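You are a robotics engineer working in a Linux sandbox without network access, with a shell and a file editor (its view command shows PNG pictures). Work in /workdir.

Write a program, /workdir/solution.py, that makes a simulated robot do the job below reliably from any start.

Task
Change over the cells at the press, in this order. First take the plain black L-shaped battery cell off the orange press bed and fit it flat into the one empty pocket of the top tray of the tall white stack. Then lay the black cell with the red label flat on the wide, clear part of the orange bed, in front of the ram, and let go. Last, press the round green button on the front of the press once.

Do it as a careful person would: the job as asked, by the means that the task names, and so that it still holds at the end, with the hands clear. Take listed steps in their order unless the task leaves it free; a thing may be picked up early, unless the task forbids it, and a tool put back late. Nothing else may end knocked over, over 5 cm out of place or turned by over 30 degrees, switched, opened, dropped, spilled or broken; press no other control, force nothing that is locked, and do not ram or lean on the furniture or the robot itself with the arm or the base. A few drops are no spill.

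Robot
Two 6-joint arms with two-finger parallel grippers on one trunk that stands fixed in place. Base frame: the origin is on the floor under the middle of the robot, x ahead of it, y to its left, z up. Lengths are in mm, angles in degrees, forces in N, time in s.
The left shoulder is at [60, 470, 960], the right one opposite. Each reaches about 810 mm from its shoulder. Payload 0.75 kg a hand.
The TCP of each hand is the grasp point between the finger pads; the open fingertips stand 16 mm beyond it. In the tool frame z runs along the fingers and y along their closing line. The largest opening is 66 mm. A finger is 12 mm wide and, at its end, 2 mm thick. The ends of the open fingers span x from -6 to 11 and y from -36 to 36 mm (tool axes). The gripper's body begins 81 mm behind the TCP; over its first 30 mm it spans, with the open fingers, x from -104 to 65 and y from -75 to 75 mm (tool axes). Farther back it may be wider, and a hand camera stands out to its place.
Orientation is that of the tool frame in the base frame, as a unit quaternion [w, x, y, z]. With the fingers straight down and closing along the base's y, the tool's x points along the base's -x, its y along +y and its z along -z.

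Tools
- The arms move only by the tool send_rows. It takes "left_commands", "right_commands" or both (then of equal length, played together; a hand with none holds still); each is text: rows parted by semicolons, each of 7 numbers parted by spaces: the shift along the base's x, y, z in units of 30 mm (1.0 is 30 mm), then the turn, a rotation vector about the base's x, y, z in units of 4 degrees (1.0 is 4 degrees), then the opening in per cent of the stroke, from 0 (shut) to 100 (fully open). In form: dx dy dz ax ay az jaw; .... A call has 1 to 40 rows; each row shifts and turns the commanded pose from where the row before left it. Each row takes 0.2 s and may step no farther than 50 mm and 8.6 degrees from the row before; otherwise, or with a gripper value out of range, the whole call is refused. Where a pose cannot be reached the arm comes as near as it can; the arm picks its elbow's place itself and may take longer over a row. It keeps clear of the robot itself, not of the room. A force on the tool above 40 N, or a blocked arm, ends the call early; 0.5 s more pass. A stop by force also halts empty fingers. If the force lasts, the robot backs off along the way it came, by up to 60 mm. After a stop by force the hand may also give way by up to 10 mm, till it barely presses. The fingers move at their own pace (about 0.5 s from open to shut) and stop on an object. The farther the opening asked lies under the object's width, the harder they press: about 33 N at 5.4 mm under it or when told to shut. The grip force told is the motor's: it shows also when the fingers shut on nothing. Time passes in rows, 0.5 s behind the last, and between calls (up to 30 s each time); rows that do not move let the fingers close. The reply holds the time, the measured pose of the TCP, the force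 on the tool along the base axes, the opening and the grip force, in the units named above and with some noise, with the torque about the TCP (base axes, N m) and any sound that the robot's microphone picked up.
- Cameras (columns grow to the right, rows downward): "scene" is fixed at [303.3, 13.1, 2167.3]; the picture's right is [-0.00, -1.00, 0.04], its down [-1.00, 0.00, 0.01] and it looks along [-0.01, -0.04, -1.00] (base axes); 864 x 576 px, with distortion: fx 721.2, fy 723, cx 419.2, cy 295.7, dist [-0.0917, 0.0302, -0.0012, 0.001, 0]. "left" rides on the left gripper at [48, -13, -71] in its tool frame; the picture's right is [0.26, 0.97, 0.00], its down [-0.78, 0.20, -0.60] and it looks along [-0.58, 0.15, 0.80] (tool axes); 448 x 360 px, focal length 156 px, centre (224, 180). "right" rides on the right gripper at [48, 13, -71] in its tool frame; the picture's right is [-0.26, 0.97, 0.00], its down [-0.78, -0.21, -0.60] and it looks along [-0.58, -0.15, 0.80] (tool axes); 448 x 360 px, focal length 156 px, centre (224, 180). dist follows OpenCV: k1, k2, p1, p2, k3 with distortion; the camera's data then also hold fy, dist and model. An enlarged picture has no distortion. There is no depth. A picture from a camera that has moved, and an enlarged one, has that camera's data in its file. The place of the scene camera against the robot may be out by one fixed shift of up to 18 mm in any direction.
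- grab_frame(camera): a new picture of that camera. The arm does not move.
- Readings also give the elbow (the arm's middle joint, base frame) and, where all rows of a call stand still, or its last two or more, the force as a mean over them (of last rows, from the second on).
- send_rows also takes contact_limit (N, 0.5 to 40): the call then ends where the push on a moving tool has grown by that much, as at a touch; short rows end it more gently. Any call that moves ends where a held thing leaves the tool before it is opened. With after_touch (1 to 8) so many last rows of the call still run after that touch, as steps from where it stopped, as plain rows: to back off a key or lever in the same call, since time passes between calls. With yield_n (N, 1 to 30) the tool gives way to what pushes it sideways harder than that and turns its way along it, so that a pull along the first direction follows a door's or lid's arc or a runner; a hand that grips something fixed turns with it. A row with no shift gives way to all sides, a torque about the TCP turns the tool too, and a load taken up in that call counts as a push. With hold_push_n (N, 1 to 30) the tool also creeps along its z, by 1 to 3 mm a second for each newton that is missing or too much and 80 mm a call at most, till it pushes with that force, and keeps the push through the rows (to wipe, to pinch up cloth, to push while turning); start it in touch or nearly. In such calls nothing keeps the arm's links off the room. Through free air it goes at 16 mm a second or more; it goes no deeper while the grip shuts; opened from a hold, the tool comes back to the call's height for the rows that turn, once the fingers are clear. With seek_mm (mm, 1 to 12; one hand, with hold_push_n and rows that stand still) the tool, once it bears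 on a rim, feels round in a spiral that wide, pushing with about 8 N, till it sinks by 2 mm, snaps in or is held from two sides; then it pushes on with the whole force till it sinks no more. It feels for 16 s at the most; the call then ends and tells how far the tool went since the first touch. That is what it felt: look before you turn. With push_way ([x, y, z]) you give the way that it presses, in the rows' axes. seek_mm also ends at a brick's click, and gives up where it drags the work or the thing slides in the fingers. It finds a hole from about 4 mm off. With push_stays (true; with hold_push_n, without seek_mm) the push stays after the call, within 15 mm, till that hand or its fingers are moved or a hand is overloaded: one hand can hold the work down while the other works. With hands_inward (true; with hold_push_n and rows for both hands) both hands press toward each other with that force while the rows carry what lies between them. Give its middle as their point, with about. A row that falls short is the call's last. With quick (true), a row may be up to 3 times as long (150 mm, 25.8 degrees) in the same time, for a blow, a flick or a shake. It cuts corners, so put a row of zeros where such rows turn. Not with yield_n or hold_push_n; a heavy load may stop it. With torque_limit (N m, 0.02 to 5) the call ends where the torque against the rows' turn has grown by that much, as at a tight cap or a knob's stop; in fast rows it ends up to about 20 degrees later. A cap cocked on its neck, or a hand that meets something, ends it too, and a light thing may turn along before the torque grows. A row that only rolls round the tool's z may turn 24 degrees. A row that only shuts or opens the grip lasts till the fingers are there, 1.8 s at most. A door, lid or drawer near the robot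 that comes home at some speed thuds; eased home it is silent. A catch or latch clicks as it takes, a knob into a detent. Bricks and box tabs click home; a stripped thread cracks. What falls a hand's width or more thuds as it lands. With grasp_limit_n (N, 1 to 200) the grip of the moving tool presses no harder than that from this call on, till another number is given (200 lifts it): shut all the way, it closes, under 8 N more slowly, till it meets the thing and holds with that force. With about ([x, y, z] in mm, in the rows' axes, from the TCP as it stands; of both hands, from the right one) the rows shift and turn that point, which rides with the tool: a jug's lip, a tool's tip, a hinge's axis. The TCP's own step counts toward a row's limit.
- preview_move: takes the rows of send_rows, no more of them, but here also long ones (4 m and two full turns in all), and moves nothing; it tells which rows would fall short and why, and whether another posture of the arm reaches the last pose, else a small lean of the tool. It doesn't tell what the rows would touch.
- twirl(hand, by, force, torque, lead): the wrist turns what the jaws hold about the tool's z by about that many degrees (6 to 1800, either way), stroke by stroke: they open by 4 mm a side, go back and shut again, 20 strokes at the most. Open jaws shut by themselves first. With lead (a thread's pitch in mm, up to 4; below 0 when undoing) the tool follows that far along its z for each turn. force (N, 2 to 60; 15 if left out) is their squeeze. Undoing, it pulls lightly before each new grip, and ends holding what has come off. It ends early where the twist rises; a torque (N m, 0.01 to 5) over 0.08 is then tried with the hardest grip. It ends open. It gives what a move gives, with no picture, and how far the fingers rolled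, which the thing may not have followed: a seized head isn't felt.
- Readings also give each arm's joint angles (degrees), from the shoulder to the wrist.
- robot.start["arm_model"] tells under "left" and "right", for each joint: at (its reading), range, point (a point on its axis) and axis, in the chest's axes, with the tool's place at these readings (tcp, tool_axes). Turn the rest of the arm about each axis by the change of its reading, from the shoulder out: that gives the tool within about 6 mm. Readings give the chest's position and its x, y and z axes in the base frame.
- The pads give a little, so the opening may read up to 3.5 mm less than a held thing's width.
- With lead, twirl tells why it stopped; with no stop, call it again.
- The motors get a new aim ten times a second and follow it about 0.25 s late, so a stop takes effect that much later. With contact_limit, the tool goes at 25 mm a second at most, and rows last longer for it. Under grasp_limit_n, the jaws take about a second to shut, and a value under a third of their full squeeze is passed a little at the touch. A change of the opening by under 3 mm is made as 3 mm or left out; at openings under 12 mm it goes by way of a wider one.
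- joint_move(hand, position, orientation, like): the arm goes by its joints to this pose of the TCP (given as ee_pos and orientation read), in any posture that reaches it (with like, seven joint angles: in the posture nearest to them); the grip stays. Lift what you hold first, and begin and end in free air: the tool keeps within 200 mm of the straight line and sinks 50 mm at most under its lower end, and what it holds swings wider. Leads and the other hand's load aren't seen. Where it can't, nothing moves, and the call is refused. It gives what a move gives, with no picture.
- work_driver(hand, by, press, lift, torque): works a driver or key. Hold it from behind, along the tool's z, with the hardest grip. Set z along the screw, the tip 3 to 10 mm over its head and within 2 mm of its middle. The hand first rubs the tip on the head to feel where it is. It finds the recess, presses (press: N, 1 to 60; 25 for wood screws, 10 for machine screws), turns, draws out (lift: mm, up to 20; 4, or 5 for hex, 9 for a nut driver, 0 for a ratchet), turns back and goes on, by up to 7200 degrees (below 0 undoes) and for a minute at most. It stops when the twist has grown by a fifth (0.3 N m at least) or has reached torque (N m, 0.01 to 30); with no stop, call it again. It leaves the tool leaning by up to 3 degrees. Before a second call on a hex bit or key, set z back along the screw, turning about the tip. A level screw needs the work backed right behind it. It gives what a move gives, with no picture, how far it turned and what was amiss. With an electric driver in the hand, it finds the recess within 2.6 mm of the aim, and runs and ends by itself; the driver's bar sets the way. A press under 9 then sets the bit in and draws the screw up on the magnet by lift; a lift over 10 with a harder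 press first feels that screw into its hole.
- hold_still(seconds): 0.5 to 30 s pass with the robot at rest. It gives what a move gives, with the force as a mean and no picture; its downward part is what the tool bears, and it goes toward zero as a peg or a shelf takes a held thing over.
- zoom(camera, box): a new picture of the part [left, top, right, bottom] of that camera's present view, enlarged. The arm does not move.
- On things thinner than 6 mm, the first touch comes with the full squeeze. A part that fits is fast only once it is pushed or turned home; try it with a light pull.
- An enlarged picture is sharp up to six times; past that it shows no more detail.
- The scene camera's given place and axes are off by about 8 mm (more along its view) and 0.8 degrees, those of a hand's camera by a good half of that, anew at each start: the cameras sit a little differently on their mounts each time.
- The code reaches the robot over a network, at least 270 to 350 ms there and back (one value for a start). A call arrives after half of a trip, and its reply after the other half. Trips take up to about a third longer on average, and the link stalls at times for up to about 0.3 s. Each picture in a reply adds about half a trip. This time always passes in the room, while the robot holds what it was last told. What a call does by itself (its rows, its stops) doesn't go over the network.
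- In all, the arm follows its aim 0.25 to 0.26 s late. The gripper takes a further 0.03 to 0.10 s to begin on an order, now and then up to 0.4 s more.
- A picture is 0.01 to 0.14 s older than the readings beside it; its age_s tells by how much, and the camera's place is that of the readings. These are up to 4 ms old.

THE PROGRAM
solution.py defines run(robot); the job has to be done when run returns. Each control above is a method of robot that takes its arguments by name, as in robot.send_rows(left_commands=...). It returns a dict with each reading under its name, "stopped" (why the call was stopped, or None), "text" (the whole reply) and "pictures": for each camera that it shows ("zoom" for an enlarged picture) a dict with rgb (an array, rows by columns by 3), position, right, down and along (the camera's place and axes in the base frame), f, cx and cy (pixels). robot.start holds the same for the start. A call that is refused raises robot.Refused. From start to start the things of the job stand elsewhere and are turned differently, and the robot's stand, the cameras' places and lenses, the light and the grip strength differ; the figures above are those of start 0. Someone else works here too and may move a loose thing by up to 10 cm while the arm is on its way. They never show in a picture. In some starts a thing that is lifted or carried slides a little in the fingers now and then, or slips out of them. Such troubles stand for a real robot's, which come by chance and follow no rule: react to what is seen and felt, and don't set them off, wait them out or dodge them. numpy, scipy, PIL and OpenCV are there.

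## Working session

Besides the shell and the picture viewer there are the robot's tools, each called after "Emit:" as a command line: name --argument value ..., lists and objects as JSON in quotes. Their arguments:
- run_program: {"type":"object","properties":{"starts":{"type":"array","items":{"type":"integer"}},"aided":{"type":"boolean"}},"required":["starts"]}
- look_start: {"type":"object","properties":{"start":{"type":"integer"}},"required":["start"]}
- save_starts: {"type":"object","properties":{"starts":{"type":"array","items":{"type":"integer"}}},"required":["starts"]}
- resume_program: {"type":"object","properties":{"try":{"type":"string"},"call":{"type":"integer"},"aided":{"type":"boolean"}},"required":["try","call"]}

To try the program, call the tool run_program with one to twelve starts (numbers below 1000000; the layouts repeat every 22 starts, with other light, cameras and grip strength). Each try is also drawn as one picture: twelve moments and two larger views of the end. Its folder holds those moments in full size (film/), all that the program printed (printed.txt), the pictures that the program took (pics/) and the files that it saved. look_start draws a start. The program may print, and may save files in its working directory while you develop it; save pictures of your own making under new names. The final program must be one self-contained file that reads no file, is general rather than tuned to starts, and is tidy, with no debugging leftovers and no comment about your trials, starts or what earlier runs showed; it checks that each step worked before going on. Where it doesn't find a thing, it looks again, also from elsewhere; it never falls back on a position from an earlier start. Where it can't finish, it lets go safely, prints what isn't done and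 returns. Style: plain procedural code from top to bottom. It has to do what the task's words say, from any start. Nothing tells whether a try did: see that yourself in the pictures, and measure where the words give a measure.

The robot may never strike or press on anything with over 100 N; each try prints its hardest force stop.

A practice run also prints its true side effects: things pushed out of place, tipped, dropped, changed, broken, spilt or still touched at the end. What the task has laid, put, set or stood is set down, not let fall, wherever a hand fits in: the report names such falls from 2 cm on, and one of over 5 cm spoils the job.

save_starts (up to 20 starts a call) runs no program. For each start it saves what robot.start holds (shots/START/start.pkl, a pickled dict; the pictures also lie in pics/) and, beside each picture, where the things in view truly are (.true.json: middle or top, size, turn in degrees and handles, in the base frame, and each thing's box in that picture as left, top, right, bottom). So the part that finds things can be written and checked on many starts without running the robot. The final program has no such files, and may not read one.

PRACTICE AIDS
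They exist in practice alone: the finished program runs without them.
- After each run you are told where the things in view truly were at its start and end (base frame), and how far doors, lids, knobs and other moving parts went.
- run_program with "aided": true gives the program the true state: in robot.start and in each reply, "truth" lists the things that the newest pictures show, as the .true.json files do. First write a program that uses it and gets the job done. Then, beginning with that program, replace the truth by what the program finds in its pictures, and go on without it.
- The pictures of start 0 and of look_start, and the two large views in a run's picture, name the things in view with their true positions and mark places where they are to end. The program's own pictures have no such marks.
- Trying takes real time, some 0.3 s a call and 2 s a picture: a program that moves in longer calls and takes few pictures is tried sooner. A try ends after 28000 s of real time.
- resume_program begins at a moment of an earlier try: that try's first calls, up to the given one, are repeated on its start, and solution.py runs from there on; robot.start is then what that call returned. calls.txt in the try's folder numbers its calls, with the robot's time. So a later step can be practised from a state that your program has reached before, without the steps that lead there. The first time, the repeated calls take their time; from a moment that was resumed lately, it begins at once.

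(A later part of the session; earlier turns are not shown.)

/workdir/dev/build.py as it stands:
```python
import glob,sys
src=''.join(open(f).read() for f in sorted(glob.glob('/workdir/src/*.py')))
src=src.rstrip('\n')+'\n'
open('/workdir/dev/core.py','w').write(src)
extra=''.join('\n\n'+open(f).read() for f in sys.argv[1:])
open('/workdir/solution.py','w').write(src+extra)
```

Emit:
run_program --starts '[2,5,9,11]' --aided true

```text
start 2: the program ran to its end; ended at 495 s after 209 calls; force stops 0; side effects: cell work was dropped, not set down; picture: runs/091_start2/film.png
truly, at the start (base frame, mm): battery cell middle [411.0, 37.0, 877.0], turned 0.0 degrees; top tray middle right pocket top [429.0, 251.0, 860.0], turned -89.0 degrees; red-flagged battery cell middle [390.0, -290.0, 762.0], turned -90.0 degrees; orange press bed top [425.0, 48.0, 875.0], turned -90.0 degrees; green press button middle [368.0, -60.0, 836.0], slid to -0.0 (shut 0.0, open 3.0); cell tabs middle [442.0, 74.0, 878.0], turned to 18.0 degrees (shut 0.0, open 20.0); press power switch middle [348.0, -70.0, 789.0], turned to 22.0 degrees (shut -22.0, open 22.0); press ram middle [529.0, 0.0, 931.0], slid to 0.0 (shut 0.0, open 10.0); cell tabs middle [368.0, 219.0, 863.0], turned to 12.7 degrees (shut 0.0, open 20.0); battery cell middle [330.0, 249.0, 862.0], turned -89.0 degrees; cell tabs middle [427.0, -321.0, 762.0], turned to -0.0 degrees (shut 0.0, open 20.0); cell tabs middle [364.0, 343.0, 863.0], turned to 17.4 degrees (shut 0.0, open 20.0); cell tray middle [426.0, 313.0, 861.0], turned -89.0 degrees; cell tray middle [426.0, 313.0, 852.0], turned -89.0 degrees; battery cell middle [327.0, 372.0, 862.0], turned -89.0 degrees; battery cell middle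 [528.0, 253.0, 862.0], turned -89.0 degrees
truly, at the end (base frame, mm): battery cell middle [378.0, 157.0, 772.0], turned -21.0 degrees; top tray middle right pocket top [428.0, 252.0, 860.0], turned -89.0 degrees; red-flagged battery cell middle [390.0, -290.0, 762.0], turned -90.0 degrees; orange press bed top [425.0, 48.0, 875.0], turned -90.0 degrees; green press button middle [368.0, -60.0, 836.0], slid to -0.0 (shut 0.0, open 3.0); battery cell middle [327.0, 373.0, 862.0], turned -89.0 degrees; battery cell middle [426.0, 375.0, 862.0], turned -89.0 degrees; cell tabs middle [364.0, 343.0, 863.0], turned to 17.0 degrees (shut 0.0, open 20.0); cell tabs middle [463.0, 346.0, 863.0], turned to 16.9 degrees (shut 0.0, open 20.0); cell tray middle [426.0, 314.0, 861.0], turned -89.0 degrees; battery cell middle [525.0, 378.0, 862.0], turned -89.0 degrees; cell tray middle [426.0, 313.0, 852.0], turned -89.0 degrees; cell tray middle [426.0, 313.0, 842.0], turned -89.0 degrees; cell tray middle [426.0, 313.0, 833.0], turned -89.0 degrees; digital caliper middle [393.0, -390.0, 763.0], turned -167.0 degrees; cell tray middle [426.0, 313.0, 823.0], turned -89.0 degrees
truly, parts that move: green press button slides from 0 (shut) to 3 (open) mm: -0 at the start, -0 to -0 on the way, -0 at the end; cell tabs turns from 0 (shut) to 20 (open) degrees: 18 at the start, 18 to 18 on the way, 18 at the end; press power switch turns from -22 (shut) to 22 (open) degrees: 22 at the start, 22 to 22 on the way, 22 at the end; press ram slides from 0 (shut) to 10 (open) mm: 0 at the start, 0 to 0 on the way, 0 at the end; cell tabs turns from 0 (shut) to 20 (open) degrees: 12.7 at the start, 12.4 to 12.7 on the way, 12.4 at the end; cell tabs turns from 0 (shut) to 20 (open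) degrees: -0 at the start, -0 to -0 on the way, -0 at the end; cell tabs turns from 0 (shut) to 20 (open) degrees: 17.4 at the start, 17.4 to 17.4 on the way, 17.4 at the end; cell tabs turns from 0 (shut) to 20 (open) degrees: 17.4 at the start, 16.9 to 17.4 on the way, 16.9 at the end
[  34.9   54.1 -117.9] cost 74; [  -9.5   28.6 -179.8] cost 0; [-4.7 12.7  0.4] cost 22; [-7.4 15.6 -1.9] cost 21; final False slides 4 stops 1
Not done: all three steps, as the plain cell could not be brought into its pocket.

start 5: the program ran to its end; ended at 394 s after 175 calls; force stops 0; side effects: none; picture: runs/091_start5/film.png
truly, at the start (base frame, mm): battery cell middle [431.0, 56.0, 877.0], turned -85.0 degrees; top tray middle right pocket top [429.0, 251.0, 860.0], turned -89.0 degrees; red-flagged battery cell middle [391.0, -263.0, 762.0], turned -179.0 degrees; orange press bed top [425.0, 48.0, 875.0], turned -90.0 degrees; green press button middle [368.0, -60.0, 836.0], slid to -0.0 (shut 0.0, open 3.0); battery cell middle [330.0, 249.0, 862.0], turned -89.0 degrees; cell tabs middle [368.0, 219.0, 863.0], turned to 12.7 degrees (shut 0.0, open 20.0); cell tabs middle [471.0, 29.0, 878.0], turned to 18.0 degrees (shut 0.0, open 20.0); press power switch middle [348.0, -70.0, 789.0], turned to 22.0 degrees (shut -22.0, open 22.0); cell tabs middle [364.0, 343.0, 863.0], turned to 17.4 degrees (shut 0.0, open 20.0); press ram middle [529.0, 0.0, 931.0], slid to 0.0 (shut 0.0, open 10.0); battery cell middle [327.0, 373.0, 862.0], turned -88.0 degrees; cell tray middle [426.0, 313.0, 861.0], turned -89.0 degrees; cell tray middle [426.0, 313.0, 852.0], turned -89.0 degrees; cell tray middle [426.0, 313.0, 842.0], turned -89.0 degrees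; cell tray middle [426.0, 313.0, 833.0], turned -89.0 degrees
truly, at the end (base frame, mm): battery cell middle [429.0, 252.0, 862.0], turned -89.0 degrees; top tray middle right pocket top [429.0, 251.0, 860.0], turned -89.0 degrees; red-flagged battery cell middle [391.0, -263.0, 762.0], turned -179.0 degrees; orange press bed top [425.0, 48.0, 875.0], turned -90.0 degrees; green press button middle [368.0, -60.0, 836.0], slid to -0.0 (shut 0.0, open 3.0); battery cell middle [327.0, 372.0, 862.0], turned -88.0 degrees; cell tabs middle [364.0, 343.0, 863.0], turned to 17.4 degrees (shut 0.0, open 20.0); battery cell middle [426.0, 375.0, 862.0], turned -88.0 degrees; cell tabs middle [463.0, 345.0, 863.0], turned to 17.4 degrees (shut 0.0, open 20.0); cell tray middle [426.0, 313.0, 861.0], turned -89.0 degrees; cell tray middle [426.0, 313.0, 852.0], turned -89.0 degrees; battery cell middle [524.0, 377.0, 862.0], turned -89.0 degrees; cell tray middle [426.0, 313.0, 842.0], turned -89.0 degrees; cell tray middle [426.0, 313.0, 833.0], turned -89.0 degrees; cell tray middle [426.0, 313.0, 823.0], turned -89.0 degrees; digital caliper middle [393.0, -389.0, 763.0], turned -167.0 degrees
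truly, parts that move: green press button slides from 0 (shut) to 3 (open) mm: -0 at the start, -0 to -0 on the way, -0 at the end; cell tabs turns from 0 (shut) to 20 (open) degrees: 12.7 at the start, 12.7 to 12.7 on the way, 12.7 at the end; cell tabs turns from 0 (shut) to 20 (open) degrees: 18 at the start, 18 to 18 on the way, 18 at the end; press power switch turns from -22 (shut) to 22 (open) degrees: 22 at the start, 22 to 22 on the way, 22 at the end; cell tabs turns from 0 (shut) to 20 (open) degrees: 17.4 at the start, 17.4 to 17.4 on the way, 17.4 at the end; press ram slides from 0 (shut) to 10 (open) mm: 0 at the start, 0 to 0 on the way, 0 at the end; cell tabs turns from 0 (shut) to 20 (open) degrees: 17.4 at the start, 17.4 to 17.4 on the way, 17.4 at the end; cell tabs turns from 0 (shut) to 20 (open) degrees: 16.5 at the start, 16.5 to 16.5 on the way, 16.5 at the end
[ -11.4   40.5 -177. ] cost 0; [  16.6   28.1 -177.8] cost 2; [ -7.8  27.4 176.1] cost 0; [ 24.3  57.  -86.8] cost 65; final True slides 2 stops 1
Not done: all three steps, as the plain cell could not be brought into its pocket.

start 9: the program ran to its end; ended at 595 s after 273 calls; force stops 0; side effects: none; picture: runs/091_start9/film.png
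truly, at the start (base frame, mm): battery cell middle [447.0, 58.0, 877.0], turned -135.0 degrees; top tray middle right pocket top [429.0, 251.0, 860.0], turned -89.0 degrees; red-flagged battery cell middle [390.0, -290.0, 762.0], turned -90.0 degrees; orange press bed top [425.0, 48.0, 875.0], turned -90.0 degrees; green press button middle [368.0, -60.0, 836.0], slid to -0.0 (shut 0.0, open 3.0); cell tabs middle [368.0, 219.0, 863.0], turned to 12.7 degrees (shut 0.0, open 20.0); battery cell middle [330.0, 249.0, 862.0], turned -89.0 degrees; cell tabs middle [451.0, 10.0, 878.0], turned to 18.0 degrees (shut 0.0, open 20.0); cell tabs middle [364.0, 343.0, 863.0], turned to 17.4 degrees (shut 0.0, open 20.0); cell tray middle [426.0, 313.0, 861.0], turned -89.0 degrees; cell tray middle [426.0, 313.0, 852.0], turned -89.0 degrees; press ram middle [529.0, 0.0, 931.0], slid to 0.0 (shut 0.0, open 10.0); battery cell middle [327.0, 373.0, 862.0], turned -88.0 degrees; cell tray middle [426.0, 313.0, 842.0], turned -89.0 degrees; battery cell middle [527.0, 253.0, 862.0], turned -89.0 degrees; cell tray middle [426.0, 313.0, 833.0], turned -89.0 degrees
truly, at the end (base frame, mm): battery cell middle [429.0, 250.0, 862.0], turned -88.0 degrees; top tray middle right pocket top [431.0, 250.0, 860.0], turned -88.0 degrees; red-flagged battery cell middle [390.0, -290.0, 762.0], turned -90.0 degrees; orange press bed top [425.0, 48.0, 875.0], turned -90.0 degrees; green press button middle [368.0, -60.0, 836.0], slid to -0.0 (shut 0.0, open 3.0); battery cell middle [329.0, 371.0, 862.0], turned -88.0 degrees; battery cell middle [428.0, 374.0, 862.0], turned -88.0 degrees; cell tabs middle [367.0, 341.0, 863.0], turned to 17.3 degrees (shut 0.0, open 20.0);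 cell tabs middle [466.0, 344.0, 863.0], turned to 17.3 degrees (shut 0.0, open 20.0); battery cell middle [526.0, 376.0, 862.0], turned -89.0 degrees; cell tray middle [428.0, 312.0, 861.0], turned -88.0 degrees; cell tray middle [428.0, 312.0, 852.0], turned -88.0 degrees; cell tray middle [427.0, 312.0, 842.0], turned -88.0 degrees; digital caliper middle [393.0, -389.0, 763.0], turned -167.0 degrees; cell tray middle [427.0, 312.0, 833.0], turned -88.0 degrees; cell tray middle [427.0, 313.0, 823.0], turned -88.0 degrees
truly, parts that move: green press button slides from 0 (shut) to 3 (open) mm: -0 at the start, -0 to -0 on the way, -0 at the end; cell tabs turns from 0 (shut) to 20 (open) degrees: 12.7 at the start, 12.7 to 12.7 on the way, 12.7 at the end; cell tabs turns from 0 (shut) to 20 (open) degrees: 18 at the start, 18 to 18 on the way, 18 at the end; cell tabs turns from 0 (shut) to 20 (open) degrees: 17.4 at the start, 17.4 to 17.4 on the way, 17.4 at the end; press ram slides from 0 (shut) to 10 (open) mm: 0 at the start, 0 to 0 on the way, 0 at the end; press power switch turns from -22 (shut) to 22 (open) degrees: 22 at the start, 22 to 22 on the way, 22 at the end; cell tabs turns from 0 (shut) to 20 (open) degrees: 17.4 at the start, 17.4 to 17.4 on the way, 17.4 at the end; cell tabs turns from 0 (shut) to 20 (open) degrees: 16.5 at the start, 16.5 to 16.5 on the way, 16.5 at the end
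[ 20.5  46.6 112.9] cost 132; [ 21.6  56.3 109.7] cost 152; [ 20.5  49.1 113.8] cost 136; [-10.2  13.9   1.2] cost 22; final True slides 5 stops 3
Not done: all three steps, as the plain cell could not be brought into its pocket.

start 11: the program ran to its end; ended at 474 s after 204 calls; force stops 1, the hardest at 40 N; side effects: none; picture: runs/091_start11/film.png
truly, at the start (base frame, mm): battery cell middle [415.0, 53.0, 877.0], turned -115.0 degrees; red-flagged battery cell middle [390.0, -290.0, 762.0], turned -90.0 degrees; orange press bed top [425.0, 48.0, 875.0], turned -90.0 degrees; green press button middle [368.0, -60.0, 836.0], slid to -0.0 (shut 0.0, open 3.0); cell tabs middle [436.0, 9.0, 878.0], turned to 18.0 degrees (shut 0.0, open 20.0); cell tabs middle [368.0, 219.0, 863.0], turned to 12.7 degrees (shut 0.0, open 20.0); battery cell middle [330.0, 249.0, 862.0], turned -89.0 degrees; press ram middle [529.0, 0.0, 931.0], slid to 0.0 (shut 0.0, open 10.0); press power switch middle [348.0, -70.0, 789.0], turned to 22.0 degrees (shut -22.0, open 22.0); battery cell middle [528.0, 253.0, 862.0], turned -89.0 degrees; cell tray middle [426.0, 313.0, 861.0], turned -89.0 degrees; cell tray middle [426.0, 313.0, 852.0], turned -89.0 degrees; cell tabs middle [364.0, 343.0, 863.0], turned to 17.4 degrees (shut 0.0, open 20.0); cell tray middle [426.0, 313.0, 842.0], turned -89.0 degrees; cell tray middle [426.0, 313.0, 833.0], turned -89.0 degrees; cell tray middle [426.0, 313.0, 823.0], turned -89.0 degrees
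truly, at the end (base frame, mm): battery cell middle [430.0, 250.0, 862.0], turned -89.0 degrees; top tray middle right pocket top [431.0, 250.0, 860.0], turned -88.0 degrees; red-flagged battery cell middle [390.0, -290.0, 762.0], turned -90.0 degrees; orange press bed top [425.0, 48.0, 875.0], turned -90.0 degrees; green press button middle [368.0, -60.0, 836.0], slid to -0.0 (shut 0.0, open 3.0); battery cell middle [328.0, 372.0, 862.0], turned -88.0 degrees; battery cell middle [427.0, 374.0, 862.0], turned -88.0 degrees; cell tabs middle [366.0, 342.0, 863.0], turned to 17.4 degrees (shut 0.0, open 20.0); cell tabs middle [465.0, 345.0, 863.0], turned to 17.4 degrees (shut 0.0, open 20.0); battery cell middle [526.0, 377.0, 862.0], turned -89.0 degrees; cell tray middle [428.0, 312.0, 861.0], turned -88.0 degrees; cell tray middle [427.0, 312.0, 852.0], turned -89.0 degrees; cell tray middle [426.0, 313.0, 842.0], turned -89.0 degrees; cell tray middle [426.0, 312.0, 833.0], turned -89.0 degrees; cell tray middle [426.0, 313.0, 823.0], turned -89.0 degrees; cell tray middle [426.0, 313.0, 814.0], turned -88.0 degrees
truly, parts that move: green press button slides from 0 (shut) to 3 (open) mm: -0 at the start, -0 to -0 on the way, -0 at the end; cell tabs turns from 0 (shut) to 20 (open) degrees: 18 at the start, 18 to 18 on the way, 18 at the end; cell tabs turns from 0 (shut) to 20 (open) degrees: 12.7 at the start, 12.7 to 12.7 on the way, 12.7 at the end; press ram slides from 0 (shut) to 10 (open) mm: 0 at the start, 0 to 0 on the way, 0 at the end; press power switch turns from -22 (shut) to 22 (open) degrees: 22 at the start, 22 to 22 on the way, 22 at the end; cell tabs turns from 0 (shut) to 20 (open) degrees: 17.4 at the start, 17.4 to 17.4 on the way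, 17.4 at the end; cell tabs turns from 0 (shut) to 20 (open) degrees: 17.4 at the start, 17.4 to 17.4 on the way, 17.4 at the end; cell tabs turns from 0 (shut) to 20 (open) degrees: 17.4 at the start, 17.4 to 17.4 on the way, 17.4 at the end
[ 24.9  46.5 -93.7] cost 92; [16.4 61.4 57.3] cost 119; [ 26.9  65.1 -93.1] cost 93; [ 8.6 37.5 56.5] cost 106; final True slides 4 stops 1
Not done: all three steps, as the plain cell could not be brought into its pocket.
```

```bash
cd /workdir; grep -n "STOP\|SLIDE" runs/091_start*/trace.txt | cut -c1-170; echo; grep -B12 -A3 STOP runs/091_start11/trace.txt | cut -c1-150; echo; grep -B12 -A3 STOP runs/091_start2/trace.txt | cut -c1-150
```

```text
runs/091_start11/trace.txt:95: 46 SLIDE [-30. 0. 0.] [ 25.1 46.1 -3.3 -94.2 0.9 0.8]
runs/091_start11/trace.txt:174: 88 SLIDE [-30. 0. 0.] [17.4 60.6 0.1 56.8 5.1 0.1]
runs/091_start11/trace.txt:249:129 SLIDE [-30. 0. 0.] [ 26.9 64.8 -2.4 -93.4 3.9 0.5]
runs/091_start11/trace.txt:303: STOP 164 stopped in row 6 left hand: the force on the tool passed its limit at 40 N the readings are from after the stop; the commanded po
runs/091_start11/trace.txt:329:171 SLIDE [-30. 0. 0.] [ 8.8 37.3 -1.9 55.6 1.4 0.8]
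runs/091_start2/trace.txt:95: 47 SLIDE [-30. 0. 0.] [ 35.3 54.8 -1.5 -118.5 0.5 -0.2]
runs/091_start2/trace.txt:176: 89 SLIDE [-21.2 21.2 0. ] [ -9. 27.4 -3.4 -179.3 -1.7 -1.5]
runs/091_start2/trace.txt:251:130 SLIDE [-10.6 10.6 0. ] [-6.4 11.9 -0.9 0.6 0.3 -2.2]
runs/091_start2/trace.txt:330:173 SLIDE [-10.6 10.6 0. ] [-8.7 14.5 -1.5 -1.8 -0.3 -1.5]
runs/091_start2/trace.txt:364: STOP 193 stopped in row 8 left hand: the held thing left the tool; the commanded pose is now the measured one
runs/091_start5/trace.txt:29: 12 SLIDE [-15. 0. 0.] [ 7.6 55. 2.5 -85. 6.7 0.9]
runs/091_start5/trace.txt:152: STOP 73 stopped in row 6 left hand: the held thing left the tool; the commanded pose is now the measured one
runs/091_start5/trace.txt:290:145 SLIDE [-15. 0. 0.] [ 24.9 56.2 -3.8 -86.6 0.6 1.1]
runs/091_start9/trace.txt:51: STOP 24 stopped in row 18 left hand: the held thing left the tool; the commanded pose is now the measured one
runs/091_start9/trace.txt:141: 65 SLIDE [-30. 0. 0.] [ 22.1 45.5 -5.5 112.8 -0.3 2. ]
runs/091_start9/trace.txt:222:109 SLIDE [-30. 0. 0.] [ 24.3 56.3 -5.7 109.8 0.2 2.5]
runs/091_start9/trace.txt:314:158 SLIDE [-45. 0. 0.] [ 21.5 47.7 -5.1 114. -0. 1.7]
runs/091_start9/trace.txt:391:199 SLIDE [-10.6 10.6 0. ] [-10.2 12.3 -2. 1.1 0.1 -1.5]
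runs/091_start9/trace.txt:423: STOP 218 stopped in row 6 left hand: the held thing left the tool; the commanded pose is now the measured one
runs/091_start9/trace.txt:433:222 SLIDE [-10.6 10.6 0. ] [-21.7 18.4 -3.6 0.2 0.2 -0.5]
runs/091_start9/trace.txt:467: STOP 242 stopped in row 21 left hand: the held thing left the tool; the commanded pose is now the measured one

157 set_opening@362 66.0 66.0 0.2
157 put True
158 fix bed True [-22.5 14.1 1.6 0.6 -0.3 -2.5] 0.89/112
158 measure_cell [374. 61.5 873.3 57.3 -0.2 -0.4] 0.93/93
159 fix bed True [-22.5 13.9 1.9 0.5 -0.3 -2.5] 0.89/112
159 measure_cell [374.1 61.4 873.4 57.3 -0.1 -0.4] 0.93/93
160 move@367 l [384. 62.1 912.4 0. -14.8 0. ] miss [ -0.2 2.9 -13.5 -0.5 0.9 0.1] w 66.0 e67 F [ 5. -7. 2.]
161 fix bed True [-23.6 14.6 1.3 0.9 -0.9 -2.8] 1.00/121
161 measure_cell [373.4 61.9 874.2 56.9 0.8 -0. ] 1.00/97
161 follow_cell [373.4 61.9 874.2 56.9 0.8 -0. ]
162 move@370 l [383.4 62.6 888.1 -0.3 -14. 0.5] miss [ 1. -0.7 9. -0.3 -0.5 -0. ] w 0.0 e66 F [-14. 18. -1.]
163 move@372 lT [383.4 62.6 874.1 -0.3 -14. 0.5] miss [ 0.6 -1.3 6.3 -0.9 -0.4 -0.2] w 0.0 e69 F [ 7. -13. 15.]
 STOP 164 stopped in row 6 left hand: the force on the tool passed its limit at 40 N the readings are from after the stop; the commanded pose is now t
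164 move@374 lT [428.8 62.6 874.1 -0.3 -14. 0.5] miss [-10. -6.4 6.8 -1.6 -0. 1.2] w 0.0 e58 F [ 5. -9. 4.]
165 move@376 l [418.8 55.8 915.9 0.8 -14. 1.7] miss [-0.1 0.1 -5.2 0.7 0.3 -0.8] w 0.0 e54 F [ -4. 3. -10.]
166 set_opening@378 66.0 65.6 0.1

186 move@436 lT [413. 10.9 874.4 -2.8 -15.1 0.7] miss [ 1.2 -0.2 2. -0.2 -0.1 0.1] w 47.5 e57 F [ 2. -6. 10.]
187 fix bed True [ 5.1 -8.5 1.4 -3.7 2.6 1. ] 0.86/101
187 measure_cell [414.3 21.8 874.5 -2.9 0.5 -0. ] 0.87/81
187 follow_cell [414.3 21.8 874.5 -2.9 0.5 -0. ]
188 move@439 lT [413.7 9.3 873.3 -2.9 -14.3 0.7] miss [ 0.3 -0.5 4.4 -0.5 -0.4 0.3] w 48.1 e57 F [-9. 13. 2.]
189 fix bed True [ 5.2 -9.6 1.8 -3.7 3. 1. ] 0.84/100
189 measure_cell [414.5 20.7 875. -2.9 0.9 -0.1] 0.87/81
189 follow_cell [414.5 20.7 875. -2.9 0.9 -0.1]
190 move@441 l [414.1 7.6 878.1 -2.6 -14.3 1. ] miss [ 0.2 -0.3 0. -0.1 0.1 -0. ] w 47.8 e57 F [-6. 7. 1.]
191 set_opening@443 0 35.1 24.8
192 move@445 l [414.7 6.3 912.9 -2.6 -14.4 1.4] miss [ 1. -0.5 -2.7 0.1 0.2 0.1] w 35.1 e52 F [-4. 4. -9.]
192 pick True
 STOP 193 stopped in row 8 left hand: the held thing left the tool; the commanded pose is now the measured one
193 move@448 l [423.8 243.2 898.2 -87.7 -0.1 15.1] miss [ -3.4 -81. 23.3 -2.5 -0.7 85.5] w 0.0 e94 F [-1. 2. -1.]
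194 set_opening@450 40.0 40.0 0.1
195 move@452 l [422.3 162.9 956.5 -2.3 -17.1 2.3] miss [ 0.8 -1. -2.6 0.2 0.2 0. ] w 40.0 e89 F [ -1. 2. -10.]
```

```bash
cd /workdir; grep -c "follow_cell" runs/091_start*/trace.txt; grep -B3 "follow_cell None" runs/091_start*/trace.txt | cut -c1-150; grep -c "pick False" runs/091_start*/trace.txt; grep "plan_grip" runs/091_start*/trace.txt | awk '{printf "%s ", $4 ~ /^[0-9]/ && $3=="plan_grip" ? $4 : $3}'; echo; python3 dev/build.py; python3 -m pyflakes solution.py 2>&1 | head; awk 'length>110' solution.py; wc -l solution.py; sed -n '/^def strain_at/,/^def let_go/p' solution.py | tail -62; sed -n '/^def transfer/,/^# ---/p' solution.py
```

```text
runs/091_start11/trace.txt:27
runs/091_start2/trace.txt:27
runs/091_start5/trace.txt:26
runs/091_start9/trace.txt:41
runs/091_start5/trace.txt- 57 fix bed True [ 1.1 14.1 -0.6 1.2 0.3 0.1] 0.86/114
runs/091_start5/trace.txt- 57 measure_cell None 0.03/3
runs/091_start5/trace.txt- 57 measure_cell [ 443. 40.1 871.6 -178. -0. -0.1] 0.88/88
runs/091_start5/trace.txt: 57 follow_cell None
--
runs/091_start9/trace.txt-118 move@274 l [392.4 44.3 907.1 -70.7 -9.9 26.6] miss [ 0.2 2.8 -1. -1.9 1.1 0.2] w 65.9 e91 F [ 0. -0. 6.]
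runs/091_start9/trace.txt-119 fix bed True [-31.6 -22.4 -7.6 2.4 -0.9 -3.6] 0.70/125
runs/091_start9/trace.txt-119 measure_cell [388.2 39.7 870.6 109.2 2.4 1.8] 0.96/96
runs/091_start9/trace.txt:119 follow_cell None
runs/091_start11/trace.txt:0
runs/091_start2/trace.txt:0
runs/091_start5/trace.txt:1
runs/091_start9/trace.txt:2
0.0 91.9 99.3 0.0 119.2 148.3 0.8 92.8 180.0 0.0 105.5 113.0 0.2 2.9 73.6 73.8 0.1 0.1 93.7 4.8 21.8 21.8 0.8 21.3 21.3 0.4 67.2 54.3 1.0 0.1 1.8 1.8 2.3 0.1 0.1 64.8 67.7 1.0 2.6 0.0 131.8 183.2 1.4 151.7 240.2 8.7 2.4 135.6 158.7 2.4 21.8 21.3 0.4 20.8 0.0 0.0 
python3.13: No module named pyflakes
1081 solution.py
                return way
    return None


def follow_cell(arm, cell, grip, ground):
    """Where the cell lies now; None if it is gone or was moved to where this grip has less room."""
    picture = look(arm)
    fix(arm, picture, ground)
    seen = track_cell(picture, ground, cell)
    if seen is None or strain_at(arm, seen, grip) > strain_at(arm, cell, grip) + 8:
        return None
    return seen


def slide(arm, cell, bed, way):
    """Press the shut fingertips on the leading part of a cell's face and draw it along the bed."""
    tip = max(apply(cell, FACE_POINTS), key=lambda point: point @ way)
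    grip = min((inv(cell) @ hand_pose(tip, heading(bed["pose"]) + yaw, lean)
                for lean in (15, 28, 40) for yaw in (0, -25, 25)),
               key=lambda grip: strain_at(arm, cell, grip))
    stopped = travel(arm, raised(cell @ grip, HOVER))
    cell = follow_cell(arm, cell, grip, bed)
    if not stopped and cell is not None:
        arm["opening"] = 0
        for part, height in ((0, 10), (0, -4), (1 + 6 / norm(way), -4)):
            if move(arm, raised(pose(part * way) @ cell @ grip, height), touch=height < 0):
                break
        move(arm, raised(true_pose(arm), HOVER))
        set_opening(arm, STROKE)


def pick(arm, cell, grip, opening, ground):
    """Bring the fingertips down on the ground beside the cell, grip it and lift it.
    Returns the cell's pose in the hand, or None with the hand empty and clear."""
    stopped = travel(arm, raised(cell @ grip, HOVER))
    settled, stalled, depth = False, False, 0
    for _ in range(9):
        cell = follow_cell(arm, cell, grip, ground)
        if stopped or cell is None:
            break
        along, across, above = apply(inv(cell), true_pose(arm)[:3, 3]) - grip[:3, 3]
        lined_up = abs(along) < 7 and abs(across) < 4
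        settled = lined_up and above < (4 if stalled else -0.5)
        if settled or (depth and above + depth > 12):
            break
        depth = min(depth + 2, 7) if lined_up and above < 18 else 0
        arm["opening"], level = opening, read_pose(arm)[2, 3]
        stopped = move(arm, raised(cell @ grip, -depth or 10), touch=depth > 0)
        stalled = depth > 0 and level - read_pose(arm)[2, 3] < 0.5
    if settled:
        move(arm, true_pose(arm))
        held = inv(true_pose(arm)) @ cell @ pose([0, grip[1, 3] - GRIP_POINT[1], 0])
        set_opening(arm, 0)
        if holding(arm):
            move(arm, raised(true_pose(arm), HOVER))
        if holding(arm):
            return held
    let_go(arm)
    return None


def let_go(arm):
def transfer(arm, labelled, grounds, goal, targets, lies_right):
    """Move a cell to one of the targets on the goal's ground, until it is seen to lie right."""
    ground, cell, failed, slides = None, None, [], 0
    for tries_left in range(12, -1, -1):
        ground, cell, picture = locate(arm, grounds, labelled, ground, cell)
        if cell is None:
            return False
        if ground is goal and lies_right(cell, targets[0]):
            return True
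        way = way_to_room(arm, cell, targets, ground) if ground["name"] == "bed" and slides < 3 else None
        plan = plan_grip(arm, cell, targets, picture, ground, failed)
        if not tries_left or (way is None and plan["cost"] > 60):
            return False
        if way is not None:
            slide(arm, cell, ground, way)
            cell, slides = pose(way) @ cell, slides + 1
            continue
        held = pick(arm, cell, plan["grip"], plan["opening"], ground)
        if held is None:
            failed.append(plan["choice"])
        else:
            ground, cell = (goal, plan["target"]) if put(arm, held, plan["target"], goal) else (None, None)


# ---------------------------------------------------------------- the button
```

```bash
cd /workdir; cp solution.py dev/final_092.py; rm -rf src_092; cp -r src src_092; python3 - <<'EOF'
import ast,re
s=open('/workdir/solution.py').read(); t=ast.parse(s)
names=[n.name for n in t.body if isinstance(n,ast.FunctionDef)]+[x.id for n in t.body if isinstance(n,ast.Assign) for x in n.targets]
print('unused:',[n for n in names if len(re.findall(r'\b'+n+r'\b',s))<2])
EOF
```

```text
unused: ['run']
```

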